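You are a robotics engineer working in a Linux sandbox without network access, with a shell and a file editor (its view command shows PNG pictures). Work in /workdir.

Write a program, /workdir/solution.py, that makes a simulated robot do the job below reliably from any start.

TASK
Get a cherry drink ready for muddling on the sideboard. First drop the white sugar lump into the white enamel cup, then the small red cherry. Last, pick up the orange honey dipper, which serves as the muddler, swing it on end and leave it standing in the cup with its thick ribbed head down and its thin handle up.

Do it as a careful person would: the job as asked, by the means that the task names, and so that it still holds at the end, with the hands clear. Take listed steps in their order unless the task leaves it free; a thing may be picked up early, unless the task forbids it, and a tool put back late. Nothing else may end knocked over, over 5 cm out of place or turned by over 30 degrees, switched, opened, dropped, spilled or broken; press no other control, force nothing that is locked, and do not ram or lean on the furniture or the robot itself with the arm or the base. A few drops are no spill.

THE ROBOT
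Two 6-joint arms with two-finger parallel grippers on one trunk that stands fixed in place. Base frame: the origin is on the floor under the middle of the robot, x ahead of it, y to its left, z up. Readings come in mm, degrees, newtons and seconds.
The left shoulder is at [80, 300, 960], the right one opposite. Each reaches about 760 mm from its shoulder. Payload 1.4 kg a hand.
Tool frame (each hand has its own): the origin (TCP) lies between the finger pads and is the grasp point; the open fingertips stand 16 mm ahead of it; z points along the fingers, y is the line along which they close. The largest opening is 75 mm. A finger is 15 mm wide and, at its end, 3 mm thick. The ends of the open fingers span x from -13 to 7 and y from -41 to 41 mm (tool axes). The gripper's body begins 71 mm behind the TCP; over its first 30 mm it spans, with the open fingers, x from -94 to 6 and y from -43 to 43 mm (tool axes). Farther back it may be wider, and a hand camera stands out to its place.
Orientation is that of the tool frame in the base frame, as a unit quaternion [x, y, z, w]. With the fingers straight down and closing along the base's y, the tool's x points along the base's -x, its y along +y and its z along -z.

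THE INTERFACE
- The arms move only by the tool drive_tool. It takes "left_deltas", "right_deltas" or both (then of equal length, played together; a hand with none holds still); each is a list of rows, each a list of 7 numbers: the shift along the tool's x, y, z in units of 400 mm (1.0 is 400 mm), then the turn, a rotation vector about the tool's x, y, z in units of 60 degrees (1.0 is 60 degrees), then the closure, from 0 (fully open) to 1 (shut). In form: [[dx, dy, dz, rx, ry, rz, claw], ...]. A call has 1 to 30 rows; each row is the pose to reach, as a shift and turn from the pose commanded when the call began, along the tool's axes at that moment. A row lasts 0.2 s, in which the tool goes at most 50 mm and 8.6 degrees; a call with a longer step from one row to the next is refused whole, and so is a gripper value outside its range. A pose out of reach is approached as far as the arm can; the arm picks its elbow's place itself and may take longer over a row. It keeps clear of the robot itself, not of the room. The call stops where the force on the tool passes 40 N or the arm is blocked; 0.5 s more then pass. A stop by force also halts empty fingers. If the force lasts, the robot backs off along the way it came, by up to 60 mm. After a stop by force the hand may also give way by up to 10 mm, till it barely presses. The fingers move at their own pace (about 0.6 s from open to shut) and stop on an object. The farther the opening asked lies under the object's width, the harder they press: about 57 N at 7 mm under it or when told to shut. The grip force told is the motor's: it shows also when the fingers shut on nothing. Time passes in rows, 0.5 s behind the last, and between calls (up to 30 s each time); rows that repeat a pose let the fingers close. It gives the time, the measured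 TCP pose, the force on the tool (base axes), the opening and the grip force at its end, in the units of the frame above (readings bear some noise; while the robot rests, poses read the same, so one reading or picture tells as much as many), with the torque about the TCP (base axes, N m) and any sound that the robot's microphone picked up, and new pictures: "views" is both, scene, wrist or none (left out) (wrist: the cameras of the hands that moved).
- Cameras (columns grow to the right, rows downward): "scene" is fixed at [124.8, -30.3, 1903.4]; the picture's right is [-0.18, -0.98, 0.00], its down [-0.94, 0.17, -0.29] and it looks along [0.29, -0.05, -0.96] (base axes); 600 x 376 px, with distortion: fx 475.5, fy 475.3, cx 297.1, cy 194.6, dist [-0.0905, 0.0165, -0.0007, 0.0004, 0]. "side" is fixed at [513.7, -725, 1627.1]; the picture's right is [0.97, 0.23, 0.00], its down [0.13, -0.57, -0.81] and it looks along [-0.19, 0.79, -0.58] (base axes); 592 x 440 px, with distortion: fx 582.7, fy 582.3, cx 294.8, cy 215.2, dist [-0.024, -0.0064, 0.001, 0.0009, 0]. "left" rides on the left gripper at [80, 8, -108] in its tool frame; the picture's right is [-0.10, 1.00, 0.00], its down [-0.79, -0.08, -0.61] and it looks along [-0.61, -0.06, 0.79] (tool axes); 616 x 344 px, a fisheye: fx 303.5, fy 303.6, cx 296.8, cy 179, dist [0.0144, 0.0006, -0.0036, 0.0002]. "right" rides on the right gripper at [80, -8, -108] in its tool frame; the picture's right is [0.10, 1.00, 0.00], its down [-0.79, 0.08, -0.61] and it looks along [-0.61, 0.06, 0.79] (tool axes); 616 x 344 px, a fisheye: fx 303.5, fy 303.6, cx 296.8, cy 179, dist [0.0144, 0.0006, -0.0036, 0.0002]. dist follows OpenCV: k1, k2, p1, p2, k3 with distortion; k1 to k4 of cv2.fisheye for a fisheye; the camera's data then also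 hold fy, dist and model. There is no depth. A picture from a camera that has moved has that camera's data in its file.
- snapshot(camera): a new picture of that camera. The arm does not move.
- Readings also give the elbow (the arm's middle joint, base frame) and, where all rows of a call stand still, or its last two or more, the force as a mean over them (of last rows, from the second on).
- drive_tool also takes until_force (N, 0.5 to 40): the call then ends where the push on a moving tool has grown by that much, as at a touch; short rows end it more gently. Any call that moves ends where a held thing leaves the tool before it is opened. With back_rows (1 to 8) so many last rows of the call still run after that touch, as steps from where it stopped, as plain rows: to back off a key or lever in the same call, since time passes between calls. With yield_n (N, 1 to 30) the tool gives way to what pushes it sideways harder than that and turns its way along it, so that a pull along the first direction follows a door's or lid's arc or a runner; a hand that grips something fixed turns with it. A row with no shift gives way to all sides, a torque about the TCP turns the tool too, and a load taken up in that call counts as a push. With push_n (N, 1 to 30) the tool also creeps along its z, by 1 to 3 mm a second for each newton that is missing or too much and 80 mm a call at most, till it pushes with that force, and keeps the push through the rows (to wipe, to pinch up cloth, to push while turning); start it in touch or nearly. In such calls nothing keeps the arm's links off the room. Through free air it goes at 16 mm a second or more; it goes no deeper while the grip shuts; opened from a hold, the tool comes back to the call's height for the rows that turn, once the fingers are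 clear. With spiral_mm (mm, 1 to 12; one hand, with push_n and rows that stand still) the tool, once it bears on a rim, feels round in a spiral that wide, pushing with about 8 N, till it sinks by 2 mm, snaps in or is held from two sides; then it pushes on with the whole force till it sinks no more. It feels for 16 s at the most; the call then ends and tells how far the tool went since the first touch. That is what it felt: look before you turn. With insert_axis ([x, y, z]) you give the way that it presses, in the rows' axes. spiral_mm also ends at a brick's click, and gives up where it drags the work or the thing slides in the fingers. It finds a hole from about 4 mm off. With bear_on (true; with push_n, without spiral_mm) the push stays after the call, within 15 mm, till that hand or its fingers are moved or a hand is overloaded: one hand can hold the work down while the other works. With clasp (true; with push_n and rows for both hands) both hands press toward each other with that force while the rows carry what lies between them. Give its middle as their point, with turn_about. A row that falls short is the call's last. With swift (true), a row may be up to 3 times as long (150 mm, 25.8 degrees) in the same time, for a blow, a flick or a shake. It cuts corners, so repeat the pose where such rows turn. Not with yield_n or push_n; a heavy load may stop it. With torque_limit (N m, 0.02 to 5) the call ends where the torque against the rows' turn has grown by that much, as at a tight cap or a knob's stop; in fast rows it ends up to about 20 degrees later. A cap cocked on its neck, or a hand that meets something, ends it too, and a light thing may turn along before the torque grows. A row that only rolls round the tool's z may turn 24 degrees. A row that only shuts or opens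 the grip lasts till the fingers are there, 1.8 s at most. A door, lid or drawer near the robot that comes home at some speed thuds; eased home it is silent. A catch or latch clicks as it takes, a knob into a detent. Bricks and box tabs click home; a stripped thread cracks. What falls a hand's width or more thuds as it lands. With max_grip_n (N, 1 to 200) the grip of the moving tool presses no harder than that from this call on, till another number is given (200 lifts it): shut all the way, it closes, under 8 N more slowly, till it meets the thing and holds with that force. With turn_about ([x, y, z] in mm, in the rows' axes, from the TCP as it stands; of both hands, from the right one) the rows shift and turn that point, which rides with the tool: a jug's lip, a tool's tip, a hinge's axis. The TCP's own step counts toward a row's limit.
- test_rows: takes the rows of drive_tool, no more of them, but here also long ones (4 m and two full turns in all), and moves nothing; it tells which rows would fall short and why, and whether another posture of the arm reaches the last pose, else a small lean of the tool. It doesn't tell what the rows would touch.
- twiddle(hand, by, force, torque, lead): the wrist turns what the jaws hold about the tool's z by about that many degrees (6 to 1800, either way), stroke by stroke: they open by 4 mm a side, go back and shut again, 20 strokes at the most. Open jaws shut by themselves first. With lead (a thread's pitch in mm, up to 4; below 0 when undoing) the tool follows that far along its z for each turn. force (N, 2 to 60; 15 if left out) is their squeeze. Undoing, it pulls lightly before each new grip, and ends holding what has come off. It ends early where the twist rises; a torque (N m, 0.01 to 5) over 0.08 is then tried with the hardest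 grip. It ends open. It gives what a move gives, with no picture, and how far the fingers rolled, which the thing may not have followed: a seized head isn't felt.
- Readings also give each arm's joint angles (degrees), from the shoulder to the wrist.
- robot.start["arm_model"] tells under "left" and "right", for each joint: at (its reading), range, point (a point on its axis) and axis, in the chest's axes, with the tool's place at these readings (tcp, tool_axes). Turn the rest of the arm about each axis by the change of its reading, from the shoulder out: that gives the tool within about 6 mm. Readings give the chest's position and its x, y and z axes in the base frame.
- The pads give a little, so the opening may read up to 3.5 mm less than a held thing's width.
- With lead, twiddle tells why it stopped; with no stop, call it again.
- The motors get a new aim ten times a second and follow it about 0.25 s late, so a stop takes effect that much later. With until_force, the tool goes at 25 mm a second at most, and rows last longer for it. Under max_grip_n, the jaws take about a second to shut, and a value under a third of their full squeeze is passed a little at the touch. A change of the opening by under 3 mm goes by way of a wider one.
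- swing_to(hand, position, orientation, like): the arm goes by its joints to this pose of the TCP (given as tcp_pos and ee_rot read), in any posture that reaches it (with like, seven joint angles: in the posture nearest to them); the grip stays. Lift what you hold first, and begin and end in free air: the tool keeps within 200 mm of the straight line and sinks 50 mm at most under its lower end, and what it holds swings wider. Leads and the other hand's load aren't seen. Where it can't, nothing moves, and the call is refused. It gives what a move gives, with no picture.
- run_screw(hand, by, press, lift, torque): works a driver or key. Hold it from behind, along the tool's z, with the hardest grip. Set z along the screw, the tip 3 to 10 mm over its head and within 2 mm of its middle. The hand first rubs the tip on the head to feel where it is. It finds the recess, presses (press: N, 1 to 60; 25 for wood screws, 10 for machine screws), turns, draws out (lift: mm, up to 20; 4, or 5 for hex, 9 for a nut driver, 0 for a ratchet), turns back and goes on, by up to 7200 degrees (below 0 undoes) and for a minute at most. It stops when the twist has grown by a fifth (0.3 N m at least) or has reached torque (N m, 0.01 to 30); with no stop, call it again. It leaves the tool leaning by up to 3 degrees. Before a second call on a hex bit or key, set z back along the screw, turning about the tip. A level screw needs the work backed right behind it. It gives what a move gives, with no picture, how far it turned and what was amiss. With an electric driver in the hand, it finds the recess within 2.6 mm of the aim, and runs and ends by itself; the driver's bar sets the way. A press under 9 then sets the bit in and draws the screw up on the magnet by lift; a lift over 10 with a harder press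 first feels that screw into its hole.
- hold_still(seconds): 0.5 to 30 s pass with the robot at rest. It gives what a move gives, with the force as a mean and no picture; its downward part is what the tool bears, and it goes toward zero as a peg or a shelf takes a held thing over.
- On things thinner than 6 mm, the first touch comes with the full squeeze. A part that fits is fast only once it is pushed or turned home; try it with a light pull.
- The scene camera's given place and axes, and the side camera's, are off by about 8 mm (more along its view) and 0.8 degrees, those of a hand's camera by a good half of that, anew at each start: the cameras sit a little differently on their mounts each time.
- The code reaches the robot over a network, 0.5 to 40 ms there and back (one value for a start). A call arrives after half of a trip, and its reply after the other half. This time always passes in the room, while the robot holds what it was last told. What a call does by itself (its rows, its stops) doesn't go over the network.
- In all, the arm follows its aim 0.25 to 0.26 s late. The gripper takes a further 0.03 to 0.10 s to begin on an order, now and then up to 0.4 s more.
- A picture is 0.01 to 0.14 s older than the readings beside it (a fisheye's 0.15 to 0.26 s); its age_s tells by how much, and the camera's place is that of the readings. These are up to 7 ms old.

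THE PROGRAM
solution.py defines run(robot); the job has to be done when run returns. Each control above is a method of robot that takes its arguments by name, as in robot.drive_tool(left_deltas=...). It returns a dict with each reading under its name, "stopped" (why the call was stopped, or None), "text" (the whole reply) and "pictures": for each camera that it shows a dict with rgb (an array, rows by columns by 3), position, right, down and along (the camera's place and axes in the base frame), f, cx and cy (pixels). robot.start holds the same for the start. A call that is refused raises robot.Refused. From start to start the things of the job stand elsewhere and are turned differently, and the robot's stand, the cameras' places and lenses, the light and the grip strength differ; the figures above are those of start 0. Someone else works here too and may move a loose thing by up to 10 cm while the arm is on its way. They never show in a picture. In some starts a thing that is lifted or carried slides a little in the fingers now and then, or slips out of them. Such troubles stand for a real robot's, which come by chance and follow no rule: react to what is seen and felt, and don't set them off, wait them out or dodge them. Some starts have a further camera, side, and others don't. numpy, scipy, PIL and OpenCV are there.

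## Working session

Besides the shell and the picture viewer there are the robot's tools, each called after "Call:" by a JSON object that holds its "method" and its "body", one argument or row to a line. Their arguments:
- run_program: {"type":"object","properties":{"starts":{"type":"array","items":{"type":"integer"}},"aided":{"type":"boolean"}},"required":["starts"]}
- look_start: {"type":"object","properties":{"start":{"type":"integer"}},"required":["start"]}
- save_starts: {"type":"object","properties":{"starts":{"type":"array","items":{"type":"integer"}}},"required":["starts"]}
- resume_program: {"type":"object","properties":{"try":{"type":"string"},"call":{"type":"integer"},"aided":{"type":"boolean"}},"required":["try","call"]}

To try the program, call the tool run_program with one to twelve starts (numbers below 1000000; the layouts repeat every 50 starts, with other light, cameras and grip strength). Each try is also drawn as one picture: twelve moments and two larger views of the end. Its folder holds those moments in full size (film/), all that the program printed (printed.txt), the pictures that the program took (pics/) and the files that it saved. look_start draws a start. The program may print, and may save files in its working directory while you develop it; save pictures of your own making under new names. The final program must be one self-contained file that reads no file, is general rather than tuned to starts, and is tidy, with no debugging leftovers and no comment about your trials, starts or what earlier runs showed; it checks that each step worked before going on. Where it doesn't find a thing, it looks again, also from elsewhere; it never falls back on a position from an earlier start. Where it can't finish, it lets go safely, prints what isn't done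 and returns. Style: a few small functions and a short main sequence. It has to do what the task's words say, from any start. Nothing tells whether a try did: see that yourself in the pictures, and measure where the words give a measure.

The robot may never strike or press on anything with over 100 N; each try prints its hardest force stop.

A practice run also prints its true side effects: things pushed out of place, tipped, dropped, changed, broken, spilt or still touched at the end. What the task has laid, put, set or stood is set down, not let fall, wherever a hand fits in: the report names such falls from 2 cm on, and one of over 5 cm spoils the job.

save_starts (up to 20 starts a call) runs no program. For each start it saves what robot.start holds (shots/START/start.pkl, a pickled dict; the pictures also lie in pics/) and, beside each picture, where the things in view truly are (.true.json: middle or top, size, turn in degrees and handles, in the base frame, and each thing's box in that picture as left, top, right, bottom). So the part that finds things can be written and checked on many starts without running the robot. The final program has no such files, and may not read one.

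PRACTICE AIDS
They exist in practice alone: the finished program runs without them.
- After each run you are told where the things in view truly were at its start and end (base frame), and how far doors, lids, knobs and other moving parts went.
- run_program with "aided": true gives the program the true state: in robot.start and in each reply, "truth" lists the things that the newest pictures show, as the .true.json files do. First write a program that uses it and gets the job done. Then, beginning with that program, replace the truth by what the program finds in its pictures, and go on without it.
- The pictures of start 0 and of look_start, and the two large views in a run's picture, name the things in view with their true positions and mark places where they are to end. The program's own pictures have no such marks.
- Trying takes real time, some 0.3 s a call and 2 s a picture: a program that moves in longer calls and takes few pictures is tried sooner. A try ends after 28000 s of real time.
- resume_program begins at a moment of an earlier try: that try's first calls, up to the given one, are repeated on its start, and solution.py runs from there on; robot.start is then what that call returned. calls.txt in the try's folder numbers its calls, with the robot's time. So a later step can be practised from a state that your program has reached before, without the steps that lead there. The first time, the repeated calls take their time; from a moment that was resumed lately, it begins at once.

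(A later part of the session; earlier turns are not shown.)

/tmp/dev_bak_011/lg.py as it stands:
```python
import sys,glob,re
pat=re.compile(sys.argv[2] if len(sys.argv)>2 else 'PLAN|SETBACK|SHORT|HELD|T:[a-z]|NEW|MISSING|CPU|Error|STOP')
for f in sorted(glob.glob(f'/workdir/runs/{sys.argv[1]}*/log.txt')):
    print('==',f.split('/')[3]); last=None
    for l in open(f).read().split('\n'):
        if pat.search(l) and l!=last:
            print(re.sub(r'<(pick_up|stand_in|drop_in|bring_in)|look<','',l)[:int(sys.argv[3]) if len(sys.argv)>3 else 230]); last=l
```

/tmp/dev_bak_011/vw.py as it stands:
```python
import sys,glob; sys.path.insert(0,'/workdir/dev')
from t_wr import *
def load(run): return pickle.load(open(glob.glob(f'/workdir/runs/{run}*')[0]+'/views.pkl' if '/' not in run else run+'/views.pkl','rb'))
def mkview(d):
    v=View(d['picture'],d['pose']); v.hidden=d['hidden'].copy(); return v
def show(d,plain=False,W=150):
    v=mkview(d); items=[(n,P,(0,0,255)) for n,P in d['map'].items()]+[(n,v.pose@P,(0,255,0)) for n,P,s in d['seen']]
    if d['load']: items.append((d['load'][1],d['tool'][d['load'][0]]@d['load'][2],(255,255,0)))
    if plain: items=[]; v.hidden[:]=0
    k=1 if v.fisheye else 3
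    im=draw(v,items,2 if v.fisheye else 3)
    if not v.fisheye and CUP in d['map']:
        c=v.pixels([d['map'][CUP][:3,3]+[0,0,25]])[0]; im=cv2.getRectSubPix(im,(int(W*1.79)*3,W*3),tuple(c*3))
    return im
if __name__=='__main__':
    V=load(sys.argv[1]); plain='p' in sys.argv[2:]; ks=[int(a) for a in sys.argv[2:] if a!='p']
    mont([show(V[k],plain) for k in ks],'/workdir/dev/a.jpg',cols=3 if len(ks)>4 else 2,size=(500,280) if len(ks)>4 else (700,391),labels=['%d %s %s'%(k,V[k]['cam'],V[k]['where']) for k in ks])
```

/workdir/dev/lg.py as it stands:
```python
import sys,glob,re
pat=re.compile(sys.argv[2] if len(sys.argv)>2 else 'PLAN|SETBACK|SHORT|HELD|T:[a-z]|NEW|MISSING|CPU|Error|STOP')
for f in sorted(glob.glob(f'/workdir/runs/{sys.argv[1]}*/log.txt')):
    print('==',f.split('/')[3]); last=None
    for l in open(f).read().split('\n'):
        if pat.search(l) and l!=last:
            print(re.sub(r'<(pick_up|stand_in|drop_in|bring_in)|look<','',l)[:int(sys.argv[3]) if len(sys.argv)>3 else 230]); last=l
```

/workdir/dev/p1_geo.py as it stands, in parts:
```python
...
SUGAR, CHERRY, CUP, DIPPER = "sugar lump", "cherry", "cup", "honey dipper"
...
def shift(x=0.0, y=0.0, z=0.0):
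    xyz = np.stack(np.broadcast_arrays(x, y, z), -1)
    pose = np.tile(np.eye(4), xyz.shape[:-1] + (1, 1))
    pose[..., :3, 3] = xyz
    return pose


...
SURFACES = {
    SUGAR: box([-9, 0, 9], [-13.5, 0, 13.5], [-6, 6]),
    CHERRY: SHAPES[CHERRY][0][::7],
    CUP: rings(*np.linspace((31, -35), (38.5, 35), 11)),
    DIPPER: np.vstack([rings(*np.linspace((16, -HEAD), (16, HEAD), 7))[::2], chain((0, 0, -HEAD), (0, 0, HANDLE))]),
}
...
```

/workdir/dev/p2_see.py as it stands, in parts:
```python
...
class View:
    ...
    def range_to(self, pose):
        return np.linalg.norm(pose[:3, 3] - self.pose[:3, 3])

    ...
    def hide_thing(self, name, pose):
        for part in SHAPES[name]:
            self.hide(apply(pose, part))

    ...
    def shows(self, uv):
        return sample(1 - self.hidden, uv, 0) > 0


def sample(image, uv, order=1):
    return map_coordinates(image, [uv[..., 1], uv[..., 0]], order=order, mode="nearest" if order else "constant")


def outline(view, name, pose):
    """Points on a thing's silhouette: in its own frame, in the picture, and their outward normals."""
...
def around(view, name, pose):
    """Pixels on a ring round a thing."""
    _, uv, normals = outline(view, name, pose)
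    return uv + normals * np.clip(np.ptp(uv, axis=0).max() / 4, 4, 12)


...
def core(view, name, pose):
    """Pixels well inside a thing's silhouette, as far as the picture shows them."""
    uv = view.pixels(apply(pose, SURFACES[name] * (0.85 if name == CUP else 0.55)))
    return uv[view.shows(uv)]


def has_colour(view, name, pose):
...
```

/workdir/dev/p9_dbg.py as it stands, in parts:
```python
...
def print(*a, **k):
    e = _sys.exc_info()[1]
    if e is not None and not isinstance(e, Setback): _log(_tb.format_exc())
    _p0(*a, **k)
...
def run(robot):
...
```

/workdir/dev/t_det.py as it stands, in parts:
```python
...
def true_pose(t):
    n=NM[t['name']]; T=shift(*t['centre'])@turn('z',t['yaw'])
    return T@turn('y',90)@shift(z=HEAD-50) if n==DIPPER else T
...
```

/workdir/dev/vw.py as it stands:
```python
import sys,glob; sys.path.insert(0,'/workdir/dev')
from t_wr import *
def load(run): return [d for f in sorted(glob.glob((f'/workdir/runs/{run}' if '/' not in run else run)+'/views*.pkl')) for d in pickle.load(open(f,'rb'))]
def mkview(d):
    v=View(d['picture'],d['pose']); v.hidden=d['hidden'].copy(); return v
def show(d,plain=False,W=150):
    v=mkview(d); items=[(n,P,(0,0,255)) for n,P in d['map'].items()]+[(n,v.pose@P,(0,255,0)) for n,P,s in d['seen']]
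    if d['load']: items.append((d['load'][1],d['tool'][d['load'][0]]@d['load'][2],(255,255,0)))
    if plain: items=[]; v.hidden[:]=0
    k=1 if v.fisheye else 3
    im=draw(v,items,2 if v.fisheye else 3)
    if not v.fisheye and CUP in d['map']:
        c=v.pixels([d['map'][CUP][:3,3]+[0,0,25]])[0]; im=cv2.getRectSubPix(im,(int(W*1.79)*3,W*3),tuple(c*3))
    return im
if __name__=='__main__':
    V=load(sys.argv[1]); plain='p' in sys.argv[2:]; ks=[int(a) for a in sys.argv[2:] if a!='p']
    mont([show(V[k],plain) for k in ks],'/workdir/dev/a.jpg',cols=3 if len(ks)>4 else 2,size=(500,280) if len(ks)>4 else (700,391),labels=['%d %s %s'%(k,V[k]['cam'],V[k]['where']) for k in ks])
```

```bash
cd /workdir; cat dev/p6_job.py dev/p9_dbg.py
```

```text
# ---------------------------------------------------------------- the job

def park(cell, hand):
    """Take a hand out of the way, its camera turned to the cup; with a load it stays low over the sideboard."""
    sight = cell.map.pose(CUP)[:3, 3] - home(hand)
    dip = np.degrees(np.arctan2(-sight[2] - 130, np.linalg.norm(sight[:2]) + 35))
    pose = shift(*home(hand)) @ attitude(np.clip(heading(sight), -55, 55), 68 - dip) @ WRIST_TO_TCP
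    if cell.holds(hand):
        pose = viewpoint(hand, np.array([cell.front + 150, 220 * SIDE[hand], TABLE]), -25 * SIDE[hand])
    if separation(cell.pose(hand), pose) > 16:
        cell.opening[hand] = 75 * (not cell.holds(hand))
        cell.travel(hand, pose)


def viewpoint(hand, point, swing=0, tilt=25, aside=0):
    """A pose from which a hand's camera sees a point on the sideboard."""
    bearing = heading(point - arm_base(hand)) + swing
    pose = shift(*point[:2], 1005) @ turn("z", bearing) @ shift(-25 - tilt, aside) @ attitude(0, tilt)
    return within_reach(hand, pose)


def calibrate(cell, hand):
    """Find how a hand's camera sits, from its fingertips against the wall."""
    offsets, cell.opening[hand] = [], 75
    for yaw, z in ((15, 1050), (30, 1070), (0, 1080), (40, 1100), (20, 1120)):
        cell.travel(hand, shift(430, 230 * SIDE[hand], z) @ attitude(-yaw * SIDE[hand], 58))
        tips = (FINGERTIP + [0, cell.width(hand) / 2, 0]) * [[1, 1, 1], [1, -1, 1]]
        offset = fingertip_offset(cell.view(hand)[0], apply(cell.pose(hand), tips))
        if offset is not None:
            offsets.append(offset @ cell.pose(hand)[:3, :3])
            if any(np.linalg.norm(offsets[-1] - other) < 1.5 for other in offsets[:-1]):
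                break
    cell.camera_offset[hand] = offsets[-1] if offsets else np.zeros(3)


def bring_in(cell, hand):
    """Let the other hand watch, and let the map learn this arm's errors from a few viewpoints."""
    park(cell, OTHER[hand])
    if hand not in cell.learnt:
        middle = np.mean([cell.map.pose(name)[:3, 3] for name in cell.map.resting] or [(550, 0, TABLE)], axis=0)
        for swing, tilt in ((0, 30), (-35, 10), (35, 20)):
            cell.travel(hand, viewpoint(hand, middle, swing * SIDE[hand], tilt) @ shift(z=-20))
            cell.look(hand)
        cell.front = min(front_edge(cell.views[hand]), *[cell.map.pose(name)[0, 3] - 15 for name in SHAPES])
        cell.learnt.add(hand)


def look_at(cell, point):
    hand = HANDS[int(point[1] < 0)]
    bring_in(cell, hand)
    cell.travel(hand, viewpoint(hand, point, tilt=10))
    return cell.look(hand)


def is_found(cell, name, confirmed):
    """Whether a thing has been found. What only one picture has shown is checked from close by."""
    place = cell.map.pose(name)[:3, 3]
    if name not in confirmed | cell.missing and name not in look_at(cell, place):
        cell.forget(name)
    return name not in cell.missing


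def search(cell, name, everywhere=True):
    """Make sure that a thing is on the map, looking for it from more and more places."""
    if name not in cell.missing:
        return True
    for hand in HANDS:
        park(cell, hand)
    if is_found(cell, name, cell.look("scene", *HANDS)):
        return True
    places = [(cell.front + x, y * side, TABLE) for side in (1, -1) for x, y in ((130, 200), (330, 220), (330, 20), (130, 20))]
    return everywhere and any(is_found(cell, name, look_at(cell, place)) for place in np.array(places))


def followed(cell, name, grip):
    """A grip, shifted along with the thing since it was planned."""
    pose = cell.map.pose(name)
    slip = (pose - grip.thing)[:3] @ [0, 0, grip.site.along, 1]
    if name in cell.missing or np.linalg.norm(slip) > 15 or abs(length_axis(name, pose) @ length_axis(name, grip.thing)) < 0.96:
        raise Setback(f"the {name} is not where it was")
    goal = shift(*slip) @ grip.pose
    if np.isinf(approach(grip.hand, obstacles(cell, name), goal, grip.site.opening)):
        raise Setback(f"the way to the {name} is no longer clear")
    return grip._replace(pose=goal, thing=pose)


def take_hold(cell, name):
    """Come down on a thing while keeping it in sight, and close the fingers."""
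    bring_in(cell, choose_grip(cell, name).hand)
    plan = choose_grip(cell, name)
    hand, site = plan.hand, plan.site
    bring_in(cell, hand)
    cell.tried.append(plan)
    cell.opening[hand] = site.opening
    cell.travel(hand, raised(hand, plan.pose, HOVER))
    confirmed = cell.look("scene", hand)
    for height in (48, 20, 8):
        cell.reach(hand, raised(hand, followed(cell, name, plan).pose, height), 3 + height / 12)
        confirmed |= cell.look(hand)
        if name not in confirmed:
            cell.missing.add(name)
    grip = followed(cell, name, plan)
    cell.reach(hand, grip.pose, 2)
    cell.set_opening(hand, 0, max_grip_n=site.force)
    return grip


def pick_up(cell, name):
    grip = take_hold(cell, name)
    if not cell.grips(grip.hand, grip.site):
        raise Setback(f"the fingers missed the {name}")
    cell.load = Load(grip.hand, name, np.linalg.inv(grip.pose) @ grip.thing, grip)
    del cell.map.resting[name]
    cell.in_cup.pop(name, None)
    cell.rise(grip.hand)


def make_way(cell, name):
    """Take a closer look at a thing that no hand can get at and, if that helps, slide the cup a little aside."""
    look_at(cell, cell.map.pose(name)[:3, 3])
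    if cell.missing & {name, CUP} or np.isfinite(best_grip(cell, name).cost):
        return None
    if cell.cup_home is None:
        cell.cup_home = cell.map.pose(CUP)
    place = best_cup_place(cell, name)
    if place is None:
        return False
    grip = take_hold(cell, CUP)
    cell.reach(grip.hand, shift(*place - grip.thing[:3, 3]) @ cell.pose(grip.hand), 4, 5)
    cell.relax(grip.hand)
    cell.set_opening(grip.hand, grip.site.opening)
    cell.map.put(CUP, shift(*place), 8)
    cell.rise(grip.hand)
    return None


def unload(cell, on_purpose):
    """Note that the load has left the fingers; near the cup, it may have gone in."""
    hand, name, held, _ = cell.load
    if np.linalg.norm((cell.pose(hand) @ held - cell.map.pose(CUP))[:2, 3]) < (30 if on_purpose else 120):
        cell.in_cup[name] = on_purpose
    cell.load = None
    cell.forget(name)


def let_go(cell, opening):
    hand = cell.load.hand
    unload(cell, True)
    cell.set_opening(hand, opening)


def set_down(cell):
    """Put the load where it can be gripped better."""
    hand, name, held, grip = cell.load
    goal = choose_handier_place(cell)
    bring_in(cell, hand)
    cell.travel(hand, raised(hand, goal, HOVER))
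    cell.look("scene", *HANDS)
    rest, goal = goal @ held, goal @ held @ np.linalg.inv(cell.load.pose)
    if np.isinf(approach(hand, obstacles(cell, name), goal, grip.site.opening)):
        raise Setback(f"the place for the {name} will not do after all")
    for height in (45, 22):
        cell.reach(hand, shift(z=height) @ goal, 6)
    cell.lower(hand, shift(z=-3) @ goal)
    let_go(cell, grip.site.opening)
    cell.map.put(name, rest, 10)
    cell.rise(hand)


def sight_cup(cell, tilt):
    hand, cup = cell.load.hand, cell.map.pose(CUP)[:3, 3]
    bring_in(cell, hand)
    cell.travel(hand, viewpoint(hand, cup, tilt=tilt, aside=-65 * np.sign(cup[1])))
    check_cup(cell, cup, "scene")
    return cell.map.pose(CUP)[:3, 3]


def check_cup(cell, place, *cameras):
    confirmed = cell.look(*cameras, cell.load.hand, OTHER[cell.load.hand])
    if CUP not in confirmed or np.linalg.norm(cell.map.pose(CUP)[:3, 3] - place) > 15:
        cell.missing.add(CUP)
        raise Setback("the cup is not where it was")


def drop_in(cell):
    hand, cup = cell.load.hand, sight_cup(cell, 25)
    opening = cell.width(hand) + 10
    cost, goal = best_drop(cell, hand, cell.load.name, opening)
    if np.isinf(cost):
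        return set_down(cell)
    cell.travel(hand, over_rim(goal))
    cell.reach(hand, over_rim(goal), 6)
    check_cup(cell, cup)
    goal = shift(*cell.map.pose(CUP)[:3, 3] - cup) @ goal
    cell.reach(hand, over_rim(goal), 4)
    cell.reach(hand, goal, 4, 10)
    let_go(cell, opening)
    cell.reach(hand, over_rim(goal), 12, 10)


def stand_in(cell):
    hand, cup = cell.load.hand, sight_cup(cell, 35)
    for attempt in range(5):
        (cost,), (goal,) = best_stands(cell, hand, cell.load.pose[None], cell.map.pose(CUP)[:2, 3])
        if np.isinf(cost):
            return set_down(cell)
        gate = shift(z=RIM + 16 - FLOOR) @ goal
        if attempt and separation(cell.pose(hand), gate) < 12:
            break
        cell.travel(hand, gate)
        cell.reach(hand, gate, 5)
        check_cup(cell, cup)
    else:
        raise Setback("the honey dipper does not stay put in the fingers")
    cell.reach(hand, gate, 4)
    beside = shift(*-14 * cell.cherry_side) @ goal
    cell.reach(hand, shift(z=44) @ goal, 7, 10)
    cell.reach(hand, shift(z=36) @ beside, 5, 6)
    cell.lower(hand, beside)
    let_go(cell, 50)
    cell.follow(hand, line(cell.pose(hand), within_reach(hand, shift(z=35) @ cell.pose(hand) @ shift(z=-45)), 10))


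def is_in_cup(cell, name):
    """Check that what went down at the cup lies nowhere else, and that the dipper's handle shows above it."""
    if name not in cell.in_cup or search(cell, name, everywhere=not cell.in_cup[name]):
        return False
    if CUP in cell.missing:
        raise Setback("the cup is not where it was")
    if name == DIPPER:
        for hand in HANDS:
            park(cell, hand)
        above = [apply(cell.map.pose(CUP), ABOVE_CUP)]
        if any((yellow_within(cell.view(hand)[0], above) > 0.15).sum() < 10 for hand in HANDS):
            return False
    cell.missing.discard(name)
    return True


def recover(cell):
    """See what is still held, and lift the hands clear."""
    if cell.load:
        cell.call("hold_still", seconds=1.5)
        if not cell.grips(cell.load.hand, cell.load.grip.site):
            unload(cell, False)
    for hand in HANDS:
        if cell.opening[hand] == 0 and not cell.holds(hand):
            cell.set_opening(hand, cell.width(hand) + 15)
        cell.rise(hand)


def persist(step, cell, *arguments):
    """Repeat a step, each time from a safe state, until it tells whether it has succeeded."""
    for _ in range(20):
        try:
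            recover(cell)
            outcome = step(cell, *arguments)
            if outcome is not None:
                return outcome
        except (Setback, ValueError) as setback:
            print(f"Trying again: {setback}.")
    return False


def get_ready(cell):
    for hand in HANDS:
        calibrate(cell, hand)
    return True


def put_in_cup(cell, name):
    """Take a thing one stage nearer to the cup. Gives True once it is in, False if it cannot be done."""
    if not search(cell, CUP):
        return False
    if is_in_cup(cell, name):
        return True
    if not cell.load:
        if not search(cell, name):
            return False
        if np.isinf(best_grip(cell, name).cost):
            return make_way(cell, name)
        pick_up(cell, name)
    if not cell.load.grip.direct:
        set_down(cell)
    elif name == DIPPER:
        stand_in(cell)
    else:
        drop_in(cell)
    return None


def stand_back(cell):
    """Set down whatever is still held, and take the hands away."""
    if cell.load:
        set_down(cell)
    for hand in HANDS:
        park(cell, hand)
    return True


def run(robot):
    cell = Cell(robot)
    persist(get_ready, cell)
    for name in (SUGAR, CHERRY, DIPPER):
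        if not persist(put_in_cup, cell, name):
            print(f"Not done: the {name} is not in the cup.")
            break
    persist(stand_back, cell)


# ======== development only
import pickle as _pickle, sys as _sys, traceback as _tb, time as _time
_L, _V, _PIC = [], [], [0]
_NM = {'sugar lump': SUGAR, 'cherry': CHERRY, 'enamel cup': CUP, 'honey dipper': DIPPER}
_TRUTH, _PREV = {}, {}
def _log(*a): _L.append(' '.join(str(x) for x in a))
def _r(v, n=1): return '(' + ' '.join('%.*f' % (n, x) for x in np.ravel(v)) + ')'
def _stack():
    f, out = _sys._getframe(2), []
    while f and len(out) < 6:
        if f.f_code.co_name not in ('drive', 'follow', 'w', 'run', '_run', 'put_in_cup', 'persist', '<genexpr>', 'view', 'call', '<module>'): out.append(f.f_code.co_name)
        if f.f_code.co_name == 'run': break
        f = f.f_back
    return '<'.join(out[:3])
class _Robot:
    def __init__(s, r): s.r, s.start, s.Refused, s.n = r, r.start, r.Refused, 0
    def __getattr__(s, k):
        def call(**kw):
            o = getattr(s.r, k)(**kw); s.n += 1; _PIC[0] = s.n
            for t in o.get('truth') or []:
                if t['name'] in _NM: _TRUTH[_NM[t['name']]] = t
            return o
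        return call
def _wrap(owner, name, after):
    f = getattr(owner, name) if owner else globals()[name]
    def w(*a, **k):
        o = f(*a, **k); after(o, *a, **k); return o
    setattr(owner, name, w) if owner else globals().__setitem__(name, w)
def _drive(o, c, h, path, **k):
    P = c.pose(h); low = apply(P, c.carried(h))[:, 2].min() - TABLE
    _log('#%d t%.0f' % (_PIC[0], c.state['time_s']), _stack(), h[0], 'n%d' % len(path), 'at', _r(P[:3, 3], 0), 'err', _r(difference(path[-1], P)), 'lead', _r(difference(c.read(h), pose_at(h, c.aim[h]))[:3], 0), 'el%.0f' % c.joints(h)[2], 'low %.1f' % low, 'F', _r(c.state[h + '_ft_force'], 0), 'w', c.width(h), c.state[h + '_grasp_force'], k or '', 'STOP ' + o[8:90] if o else '')
    if separation(path[-1], P) > 16 and not o: _log('   SHORT', [l for l in c.state['text'].split('\n') if not l.startswith(('left_', 'right_', 'chest', 'time_s'))][:3], _r(joints_for(h, P), 0), _r(joints_for(h, path[-1]), 0), c.state[h + '_joint angles'])
_wrap(Cell, 'drive', _drive)
def _view(o, c, cam, **k):
    o[0].k = len(_V)
    _V.append(dict(n=_PIC[0], cam=cam, where=_stack(), picture=c.state['pictures'][cam], pose=o[0].pose.copy(), hidden=o[0].hidden.copy(), truth=dict(_TRUTH), seen=[],
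                   map={n: c.map.pose(n) for n in c.map.resting}, tool={h: c.pose(h) for h in HANDS}, width={h: c.width(h) for h in HANDS}, load=tuple(c.load)[:3] if c.load else None))
    _log('#%d view%d' % (_PIC[0], len(_V) - 1), cam, _stack(), 'T:' + ' '.join(n[:3] + _r(t['centre'] + [t['tilt'], t['foot_top_z'][0]], 0) for n, t in _TRUTH.items() if _PREV.get(n) != t['centre']))
    _PREV.update({n: t['centre'] for n, t in _TRUTH.items()})
_wrap(Cell, 'view', _view)
_s0 = Map.sighted
def _sighted(m, name, seen, view, cp):
    e = -1
    if name in m.resting:
        C = cp(m.x); ray = C[:3, :3] @ view.pose[:3, :3].T @ (seen.pose[:3, 3] - view.pose[:3, 3]); e = np.linalg.norm(np.cross(unit(ray), m.pose(name)[:3, 3] - C[:3, 3]))
    o = _s0(m, name, seen, view, cp); _V[view.k]['seen'].append((name, np.linalg.inv(view.pose) @ seen.pose, seen.support))
    _L[-1] += ' | %s%s e%.1f s%.2f%s' % (_V[view.k]['cam'][0].upper(), name[:3], e, seen.support, '' if o else ' NEW%s' % _r(m.pose(name)[:2, 3], 0)); return o
Map.sighted = _sighted
_wrap(Cell, 'look', lambda o, c, *a: c.missing and _log('   MISSING', c.missing))
_wrap(None, 'choose_grip', lambda g, c, n: _log('PLAN', n, g.hand, 'direct' if g.direct else 'relay', g.site.along, g.site.width, 'cost %.1f tilt %.0f bank %.0f' % (g.cost, np.degrees(np.arctan2(-g.pose[2, 0], -g.pose[2, 2])), np.degrees(np.arcsin(g.pose[2, 1]))), _r(joints_for(g.hand, g.pose), 0)))
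_wrap(None, 'calibrate', lambda o, c, h: _log('CAL', h, _r(c.camera_offset[h]), _r(c.map.x[Map.SLOTS[h]])))
_wrap(None, 'front_edge', lambda o, v: _log('FRONT', o))
_wrap(None, 'cherry_side', lambda o, *a: _L.append(_L.pop() + ' side' + _r(o)))
def _mh(o, views, tool, held):
    for tag, H in (('was', held), ('fit', o)):
        _L[-1] += ' | HELD %s ang %.1f grip%s foot%s' % (tag, np.degrees(np.arctan2(-H[2, 2], -H[0, 2])), _r(apply(H, [[0, 0, 61]]), 0), _r(apply(tool @ H, [[0, 0, -26]]) - _V[-1]['map'].get(CUP, np.eye(4))[:3, 3] * [1, 1, 0], 0))
    for d in _V[-2:]: d['load'] = (d['load'][0], DIPPER, o)
_wrap(None, 'match_held', _mh)
_p0 = print
def print(*a, **k):
    e = _sys.exc_info()[1]
    if e is not None and not isinstance(e, Setback): _log(_tb.format_exc())
    _p0(*a, **k)
_i0 = Setback.__init__
Setback.__init__ = lambda s, *a: (_log('SETBACK', *a), _i0(s, *a))[1]
def _init(o, c, r):
    if r.start['time_s'] > 0 and CUP in _TRUTH:
        for n in (SUGAR, CHERRY):
            if n not in _TRUTH or np.linalg.norm(np.subtract(_TRUTH[n]['centre'], _TRUTH[CUP]['centre'])[:2]) < 30: c.in_cup[n] = True
_wrap(Cell, '__init__', _init)
_run = run
def run(robot):
    t0 = _time.process_time()
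    if robot.start['time_s'] > 0: _TRUTH.update({_NM[t['name']]: t for t in robot.snapshot(camera='scene').get('truth') or [] if t['name'] in _NM})
    try: _run(_Robot(robot))
    except Exception:
        _log(_tb.format_exc()); print(_tb.format_exc()[-700:])
    finally:
        _log('CPU %.0f' % (_time.process_time() - t0))
        open('log.txt', 'w').write('\n'.join(_L) + '\n'); [_pickle.dump(_V[i:i + 30], open('views%02d.pkl' % (i // 30), 'wb')) for i in range(0, len(_V), 30)]
```

```bash
cd /workdir; ls runs | tail -15; cat dev/why.py; python3 dev/lg.py 020_start19 'PLAN|SETBACK|MISSING|view(1[3-9]|2[0-9]) ' 200 | head -50
```

```text
018_start29
018_start30
018_start31
019_start26
020_start19
m0
m1
m11
m19
m2
m3
m4
m5
m6
m9
import sys; sys.path.insert(0,'/workdir/dev')
from vw import *
ims=[];lab=[];cache={}
for a in sys.argv[1:]:
    r,k,n=a.split(':'); V=cache.setdefault(r,None) or load(r.replace('_','_start')); cache={r:V}; d=V[int(k)]; n=[m for m in SHAPES if m.startswith(n)][0]; v=mkview(d); P=d['map'][n]
    if d['load']: v.hide_thing(d['load'][1],d['tool'][d['load'][0]]@d['load'][2])
    s=match(v,n,P,36 if v.fisheye else 12); c=core(v,n,s.pose)
    print(a,d['where'],'sup %.2f vis %.2f'%(s.support,visible(v,n,s.pose)),'hue',[round(float(np.median(sample(h,c))),2) for h in v.hues],has_colour(v,n,s.pose),'bare',is_bare(v,n,P))
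    im=draw(v,[(n,P,(0,0,255)),(n,s.pose,(0,255,0))],3); u=v.pixels([P[:3,3]])[0]*3
    if v.fisheye: u=np.array(im.shape[1::-1])-u
    ims.append(cv2.getRectSubPix(im,(420,420) if n!=CUP else (700,700),tuple(u))); lab.append(a)
mont(ims,'/workdir/dev/a.jpg',cols=5,size=(300,300),labels=lab)
== 020_start19
PLAN sugar lump left direct 0 22 cost 31.9 tilt 54 bank -8 (-16 68 15 44 18 3)
SETBACK no hand can get at the sugar lump
SETBACK no hand can get at the cup
PLAN sugar lump left direct 0 22 cost 27.6 tilt 54 bank -8 (-17 67 19 42 15 1)
#50 view13 left take_hold T: | Scup e0.9 s1.00 | Ssug e1.0 s0.76 | Shon e0.8 s1.00 | Lsug e0.2 s0.96 | Lcup e0.6 s0.98
#53 view14 left take_hold T: | Lsug e3.6 s0.95 | Lcup e2.7 s0.82
#56 view15 left take_hold T:
   MISSING {'sugar lump'}
SETBACK the sugar lump is not where it was
#61 view16 scene search T:
#63 view17 left search T:
#65 view18 right search T: | Sche e2.1 s0.95 side(-0.4 0.9) | Scup e0.3 s1.00 | Ssug e0.5 s1.00 | Shon e0.3 s1.00 | Lche e6.0 s1.00 | Lhon e4.5 s0.92 | Lcup e0.4 s0.95 | Lsug e0.4 s0.85 | Rhon e1.2 s0
PLAN sugar lump left direct 0 22 cost 30.9 tilt 54 bank -8 (-17 66 19 42 14 1)
#68 view19 scene take_hold T:
#70 view20 left take_hold T: | Scup e0.6 s0.98 | Ssug e0.3 s0.75 | Shon e0.3 s1.00 | Lsug e2.0 s0.94 | Lcup e0.5 s0.93
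#73 view21 left take_hold T: | Lsug e1.0 s0.96 | Lcup e1.0 s0.84
#76 view22 left take_hold T: | Lcup e0.1 s0.76
   MISSING {'sugar lump'}
SETBACK the sugar lump is not where it was
#80 view23 scene search T:
#82 view24 left search T:
#84 view25 right search T: | Sche e1.8 s0.95 side(-0.4 0.9) | Scup e0.2 s1.00 | Ssug e0.6 s1.00 | Shon e0.4 s0.98 | Lche e2.9 s0.95 | Lhon e2.9 s0.98 | Lcup e1.1 s0.93 | Lsug e0.7 s0.80 | Rhon e0.9 s0
PLAN sugar lump left direct 0 22 cost 34.1 tilt 54 bank -8 (-17 67 19 42 15 1)
#87 view26 scene take_hold T:
#89 view27 left take_hold T: | Scup e0.5 s0.98 | Ssug e0.6 s0.81 | Shon e0.2 s1.00 | Lsug e0.3 s0.93 | Lcup e0.1 s0.96
#92 view28 left take_hold T: | Lsug e0.9 s0.98 | Lcup e1.2 s0.83
#95 view29 left take_hold T: | Lcup e0.8 s0.74
   MISSING {'sugar lump'}
SETBACK the sugar lump is not where it was
PLAN sugar lump left direct 0 22 cost 37.2 tilt 54 bank -8 (-17 67 19 42 15 1)
   MISSING {'sugar lump'}
SETBACK the sugar lump is not where it was
PLAN sugar lump left direct 0 22 cost 40.3 tilt 54 bank -8 (-17 67 19 42 14 1)
   MISSING {'sugar lump'}
SETBACK the sugar lump is not where it was
PLAN sugar lump left direct 0 22 cost 43.4 tilt 54 bank -8 (-17 67 19 42 14 1)
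   MISSING {'sugar lump'}
SETBACK the sugar lump is not where it was
PLAN sugar lump left direct 0 22 cost 46.2 tilt 54 bank -8 (-17 67 19 42 15 1)
   MISSING {'sugar lump'}
SETBACK the sugar lump is not where it was
PLAN sugar lump left direct 0 22 cost 49.1 tilt 54 bank -8 (-16 67 19 42 15 1)
   MISSING {'sugar lump'}
SETBACK the sugar lump is not where it was
PLAN sugar lump left direct 0 22 cost 52.2 tilt 54 bank -8 (-17 67 19 42 14 1)
   MISSING {'sugar lump'}
SETBACK the sugar lump is not where it was
PLAN sugar lump left direct 0 22 cost 55.2 tilt 54 bank -8 (-17 67 19 42 15 1)
   MISSING {'sugar lump'}
```

```bash
cd /workdir; python3 dev/why.py 020_19:15:sug 020_19:22:sug 019_26:31:hon 019_26:39:hon; grep -h FRONT runs/01[3-9]*/log.txt | awk '{printf "%s ", $2}'
```

```text
020_19:15:sug look<take_hold<pick_up sup 0.72 vis 1.00 hue [0.42, 0.15] False bare True
020_19:22:sug look<take_hold<pick_up sup 0.35 vis 1.00 hue [0.34, 0.05] True bare True
019_26:31:hon look<take_hold<pick_up sup 0.71 vis 1.00 hue [1.16, 0.28] False bare True
019_26:39:hon look<take_hold<pick_up sup 0.74 vis 0.94 hue [1.15, 0.31] False bare True
302.0 298.0 398.0 386.0 298.0 294.0 390.0 382.0 446.0 442.0 346.0 294.0 314.0 386.0 390.0 346.0 346.0 286.0 290.0 398.0 390.0 294.0 290.0 374.0 370.0 346.0 346.0 394.0 410.0 402.0 386.0 298.0 290.0 350.0 346.0 402.0 394.0 390.0 398.0 382.0 350.0 350.0 290.0 274.0 398.0 398.0 294.0 290.0 394.0 394.0 350.0 350.0 290.0 274.0 342.0 342.0 382.0 394.0 434.0 430.0 346.0 330.0 334.0 346.0 398.0 390.0 346.0 338.0 338.0 434.0 454.0 
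```

View /workdir/dev/a.jpg

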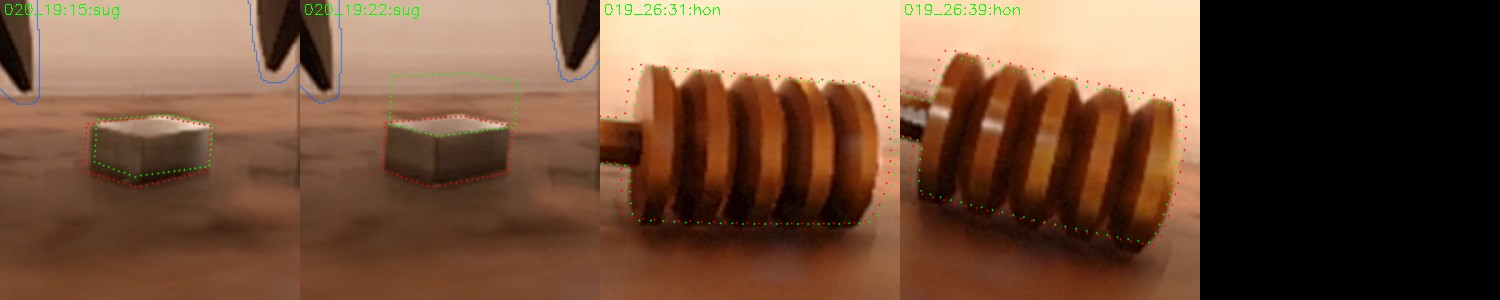

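```bash
cd /workdir; cat dev/t_trk.py dev/vw.py; ls runs/0{17,18,19,20}*/views0*.pkl | wc -l
```

```text
"""Replays track() on saved views: counts confirmed / unconfirmed / missing / far-off, against the truth."""
import sys,glob; sys.path.insert(0,'/workdir/dev')
from vw import *
for f in('p3_map','p4_arm'): exec(open(f'/workdir/dev/{f}.py').read())
from collections import Counter
from multiprocessing import Pool
class FM:
    def __init__(s,P): s.P=P; s.seen=None
    def pose(s,n): return s.P
    def sighted(s,n,seen,v,cp): s.seen=seen; return True
def job(run):
    V=load(run); C=Counter(); out=[]
    for k,d in enumerate(V):
        if not d['map'] or d['where'].startswith('is_in_cup'): continue
        v=mkview(d)
        if d['load']: v.hide_thing(d['load'][1],d['tool'][d['load'][0]]@d['load'][2])
        for n in sorted(d['map'],key=lambda n:v.range_to(d['map'][n])):
            P=d['map'][n]; t=d['truth'].get(n)
            if t is None or np.linalg.norm(true_pose(t)[:2,3]-P[:2,3])>28: continue
            later=[e['map'][n] for e in V[k:k+8] if n in e['map'] and e['truth'][n]['centre']==t['centre']]; ref=np.median([e[:3,3] for e in later],0)
            c=Cell.__new__(Cell); c.map=FM(P); c.missing=set(); vis=visible(v,n,P)>.55
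            ok=c.track(n,v,None); key=n[:3]+('W' if v.fisheye else 'S')
            if ok:
                ray=unit(c.map.seen.pose[:3,3]-v.pose[:3,3]); e=np.linalg.norm(np.cross(ray,P[:3,3]-v.pose[:3,3])); C[key,'ok']+=1
                if e>10 and k>9 and 'bring_in' not in d['where'] or e>45: C[key,'far']+=1; out.append((run[-11:],k,n[:3],'far %.0f s%.2f'%(e,c.map.seen.support)))
            elif c.missing: C[key,'MISS']+=1; out.append((run[-11:],k,n[:3],'missing'))
            elif vis: C[key,'un']+=1; out+=[(run[-11:],k,n[:3],'unconfirmed r%.0f'%v.range_to(P))]*int(v.range_to(P)<260)
            v.hide_thing(n,P)
    return C,out
if __name__=='__main__':
    runs=sorted({r for a in sys.argv[1:] for r in glob.glob('/workdir/runs/'+a+'*') if glob.glob(r+'/views*.pkl')})
    R=Pool(2).map(job,runs,1); C=sum([r[0] for r in R],Counter())
    for key in sorted({k[0] for k in C}): print(key,{k[1]:x for k,x in C.items() if k[0]==key})
    print(*[' '.join(map(str,o)) for o in sum([r[1] for r in R],[])[:60]],sep='; ')
import sys,glob; sys.path.insert(0,'/workdir/dev')
from t_wr import *
def load(run): return [d for f in sorted(glob.glob((f'/workdir/runs/{run}' if '/' not in run else run)+'/views*.pkl')) for d in pickle.load(open(f,'rb'))]
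def mkview(d):
    v=View(d['picture'],d['pose']); v.hidden=d['hidden'].copy(); return v
def show(d,plain=False,W=150):
    v=mkview(d); items=[(n,P,(0,0,255)) for n,P in d['map'].items()]+[(n,v.pose@P,(0,255,0)) for n,P,s in d['seen']]
    if d['load']: items.append((d['load'][1],d['tool'][d['load'][0]]@d['load'][2],(255,255,0)))
    if plain: items=[]; v.hidden[:]=0
    k=1 if v.fisheye else 3
    im=draw(v,items,2 if v.fisheye else 3)
    if not v.fisheye and CUP in d['map']:
        c=v.pixels([d['map'][CUP][:3,3]+[0,0,25]])[0]; im=cv2.getRectSubPix(im,(int(W*1.79)*3,W*3),tuple(c*3))
    return im
if __name__=='__main__':
    V=load(sys.argv[1]); plain='p' in sys.argv[2:]; ks=[int(a) for a in sys.argv[2:] if a!='p']
    mont([show(V[k],plain) for k in ks],'/workdir/dev/a.jpg',cols=3 if len(ks)>4 else 2,size=(500,280) if len(ks)>4 else (700,391),labels=['%d %s %s'%(k,V[k]['cam'],V[k]['where']) for k in ks])
40
```

```bash
cd /workdir; cat > dev/t_bare.py <<'EOF'
"""Features for 'is this place bare' on present things and on empty places."""
import sys,glob; sys.path.insert(0,'/workdir/dev')
from vw import *
from multiprocessing import Pool
def feats(v,n,P):
    c=core(v,n,P)
    if len(c)<=0.4*len(SURFACES[n]): return None
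    wood=sample(np.uint8(v.wood),c,0).mean()
    ring=around(v,n,P); ring=ring[v.shows(ring)]
    if len(ring)<5: return None
    d=[np.median(sample(h,c))-np.median(sample(h,ring)) for h in (*v.hues,v.light)]
    _,uv,nr=outline(v,n,P); s=v.shows(uv)
    if s.sum()<5: return None
    off=np.arange(-6,6.1,1.); L=np.stack([sample(np.log(ch+8),uv[s][:,None]+off[:,None]*nr[s][:,None]) for ch in cv2.split(v.rgb)],-1)
    e=np.linalg.norm(L[:,3:]-L[:,:-3],axis=2).max(1)
    return [wood,has_colour(v,n,P),*d,np.median(e),v.range_to(P),v.fisheye]
def job(run):
    V=load(run); out=[]; rng=np.random.default_rng(0)
    for k,d in enumerate(V):
        if not d['map'] or d['where'].startswith('is_in_cup'): continue
        v=mkview(d)
        if d['load']: v.hide_thing(d['load'][1],d['tool'][d['load'][0]]@d['load'][2])
        for n in sorted(d['map'],key=lambda n:v.range_to(d['map'][n])):
            P=d['map'][n]; t=d['truth'].get(n)
            if t is None: continue
            e=np.linalg.norm(true_pose(t)[:2,3]-P[:2,3])
            if e<28 or e>48:
                f=feats(v,n,P)
                if f: out.append((run[-11:],k,n,int(e<28) if e<28 else -1,f))
            for _ in range(2):
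                a=rng.uniform(0,6.3); Q=shift(*rng.uniform(50,100)*np.array([np.cos(a),np.sin(a)]))@P
                if all(np.linalg.norm((Q-R)[:2,3])>(75 if m in (CUP,DIPPER) and m!=n else 45) for m,R in d['map'].items()):
                    f=feats(v,n,Q)
                    if f: out.append((run[-11:],k,n,0,f))
            v.hide_thing(n,P)
    return out
if __name__=='__main__':
    runs=sorted({r for a in sys.argv[1:] for r in glob.glob('/workdir/runs/'+a+'*') if glob.glob(r+'/views*.pkl')})
    R=sum(Pool(2).map(job,runs,1),[]); pickle.dump(R,open('/workdir/dev/bare.pkl','wb'))
EOF
time python3 dev/t_bare.py 017 018 019 020
cat > /tmp/a.py <<'EOF'
import pickle,numpy as np
R=pickle.load(open('/workdir/dev/bare.pkl','rb'))
for n in ('sugar lump','cherry','honey dipper','cup'):
  for fe in (0,1):
    for lab in (1,0,-1):
        F=np.array([r[4] for r in R if r[2]==n and r[3]==lab and r[4][7]==fe],float)
        if not len(F): continue
        B=F[(F[:,0]>.8)&(F[:,1]==0)]
        print(n[:3],'W' if fe else 'S',{1:'present',0:'empty',-1:'gone'}[lab],len(F),'old bare',len(B),*(['%s %s'%(t,np.percentile(B[:,i],[2,25,50,75,90,98]).round(2)) for t,i in (('dred',2),('edge',5))] if len(B) else []))
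for r in R:
    if r[3]==1 and r[4][0]>.8 and not r[4][1]: print(r[0],r[1],r[2][:3],np.round(r[4][2:7],2))
EOF
python3 /tmp/a.py | cut -c1-200 | head -90
```

```text
sug S present 28 old bare 0
sug S empty 56 old bare 56 dred [-0.05 -0.01 -0.    0.02  0.04  0.07] edge [0.05 0.13 0.18 0.23 0.33 0.66]
sug S gone 10 old bare 10 dred [-0.01 -0.01 -0.    0.    0.01  0.03] edge [0.06 0.25 0.33 0.35 0.38 0.43]
sug W present 136 old bare 11 dred [-0.09 -0.06 -0.04 -0.01  0.06  0.13] edge [0.9  1.07 1.18 1.22 1.24 1.81]
sug W empty 214 old bare 200 dred [-0.07 -0.02  0.    0.03  0.06  0.2 ] edge [0.06 0.12 0.16 0.24 0.36 0.99]
sug W gone 19 old bare 7 dred [-0.01 -0.    0.01  0.04  0.06  0.08] edge [0.13 0.15 0.18 0.27 0.57 0.91]
che S present 50 old bare 1 dred [0.55 0.55 0.55 0.55 0.55 0.55] edge [0.97 0.97 0.97 0.97 0.97 0.97]
che S empty 115 old bare 113 dred [-0.05 -0.02 -0.    0.02  0.04  0.06] edge [0.08 0.14 0.19 0.24 0.31 0.4 ]
che W present 182 old bare 11 dred [-0.02  0.06  0.09  0.31  0.43  0.45] edge [0.11 0.29 0.54 0.69 0.89 1.25]
che W empty 326 old bare 321 dred [-0.06 -0.02  0.    0.01  0.03  0.07] edge [0.08 0.13 0.15 0.19 0.24 0.42]
hon S present 134 old bare 0
hon S empty 279 old bare 267 dred [-0.09 -0.02  0.01  0.03  0.06  0.11] edge [0.09 0.19 0.26 0.33 0.47 0.78]
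hon S gone 2 old bare 2 dred [0.08 0.09 0.1  0.12 0.12 0.13] edge [0.21 0.21 0.21 0.21 0.21 0.21]
hon W present 397 old bare 5 dred [0.49 0.63 0.66 0.7  0.74 0.76] edge [0.69 1.42 1.73 1.8  2.21 2.43]
hon W empty 713 old bare 579 dred [-0.09 -0.02  0.01  0.03  0.08  0.2 ] edge [0.08 0.16 0.21 0.3  0.55 0.96]
hon W gone 11 old bare 11 dred [0.01 0.03 0.05 0.09 0.14 0.15] edge [0.12 0.27 0.35 0.44 0.55 0.7 ]
cup S present 164 old bare 0
cup S empty 320 old bare 215 dred [-0.06 -0.01  0.02  0.05  0.09  0.16] edge [0.16 0.21 0.25 0.34 0.59 0.86]
cup S gone 1 old bare 1 dred [-0. -0. -0. -0. -0. -0.] edge [0.32 0.32 0.32 0.32 0.32 0.32]
cup W present 505 old bare 0
cup W empty 929 old bare 324 dred [-0.05  0.03  0.06  0.14  0.27  0.37] edge [0.09 0.14 0.19 0.26 0.35 0.81]
cup W gone 4 old bare 4 dred [-0.03  0.03  0.06  0.07  0.09  0.09] edge [0.16 0.17 0.17 0.19 0.22 0.23]
017_start23 7 che [ 7.0000e-02 -1.6000e-01 -4.0000e-02  1.7000e-01  3.4323e+02]
018_start24 17 che [ 5.0000e-02  4.0000e-02 -3.4000e-01  8.9000e-01  6.6408e+02]
018_start24 19 che [ 9.0000e-02  0.0000e+00 -3.6000e-01  7.1000e-01  6.6172e+02]
018_start24 21 che [ 2.1000e-01 -4.9000e-01  4.0000e-02  5.4000e-01  3.9869e+02]
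018_start24 22 che [ 8.000e-02  2.000e-02 -3.700e-01  6.700e-01  6.607e+02]
018_start25 27 che [ 4.5000e-01 -4.1000e-01 -3.6000e-01  6.7000e-01  5.7195e+02]
018_start25 30 hon [ 7.0000e-01  2.2000e-01 -1.2700e+00  1.7300e+00  4.1121e+02]
018_start27 10 che [ 5.50000e-01 -3.20000e-01 -8.80000e-01  9.70000e-01  1.03936e+03]
018_start27 11 che [-3.0000e-02  1.0000e-02  4.0000e-02  1.0000e-01  2.0989e+02]
018_start27 17 che [ 4.200e-01 -4.100e-01 -1.020e+00  1.330e+00  5.915e+02]
018_start28 27 che [ 9.0000e-02 -3.1000e-01  5.0000e-02  3.4000e-01  3.8209e+02]
018_start30 21 che [ 4.3000e-01 -3.7000e-01 -2.2000e-01  4.8000e-01  5.3064e+02]
018_start31 7 che [ 2.000e-02 -2.000e-02 -1.400e-01  2.400e-01  2.762e+02]
018_start31 40 hon [ 7.7000e-01  1.4000e-01 -1.4500e+00  2.4800e+00  2.0801e+02]
019_start26 29 hon [  0.48   0.22  -1.4    0.63 176.47]
019_start26 31 hon [  0.66   0.17  -1.95   1.8  142.41]
019_start26 39 hon [  0.63   0.15  -1.55   1.42 142.1 ]
020_start19 15 sug [-7.0000e-02  1.1000e-01 -5.2000e-01  1.0800e+00  1.6642e+02]
020_start19 22 sug [-4.0000e-02  9.0000e-02 -5.6000e-01  1.0500e+00  1.6396e+02]
020_start19 29 sug [ 0.0000e+00  9.0000e-02 -8.1000e-01  1.1800e+00  1.6541e+02]
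020_start19 36 sug [-4.0000e-02  7.0000e-02 -6.4000e-01  1.1100e+00  1.6417e+02]
020_start19 43 sug [-9.000e-02  6.000e-02 -4.800e-01  1.060e+00  1.611e+02]
020_start19 50 sug [-3.0000e-02  1.1000e-01 -7.1000e-01  1.2400e+00  1.6285e+02]
020_start19 58 sug [ 1.4000e-01  7.0000e-02 -1.4500e+00  1.9500e+00  1.5749e+02]
020_start19 65 sug [ 6.0000e-02  8.0000e-02 -9.6000e-01  1.2400e+00  1.6279e+02]
020_start19 72 sug [-4.000e-02  1.100e-01 -7.400e-01  1.200e+00  1.615e+02]
020_start19 79 sug [-9.0000e-02  8.0000e-02 -4.7000e-01  8.6000e-01  1.6339e+02]
020_start19 86 sug [-6.0000e-02  8.0000e-02 -6.5000e-01  1.1900e+00  1.6307e+02]
real	0m9.003s
user	0m15.287s
sys	0m0.903s
```

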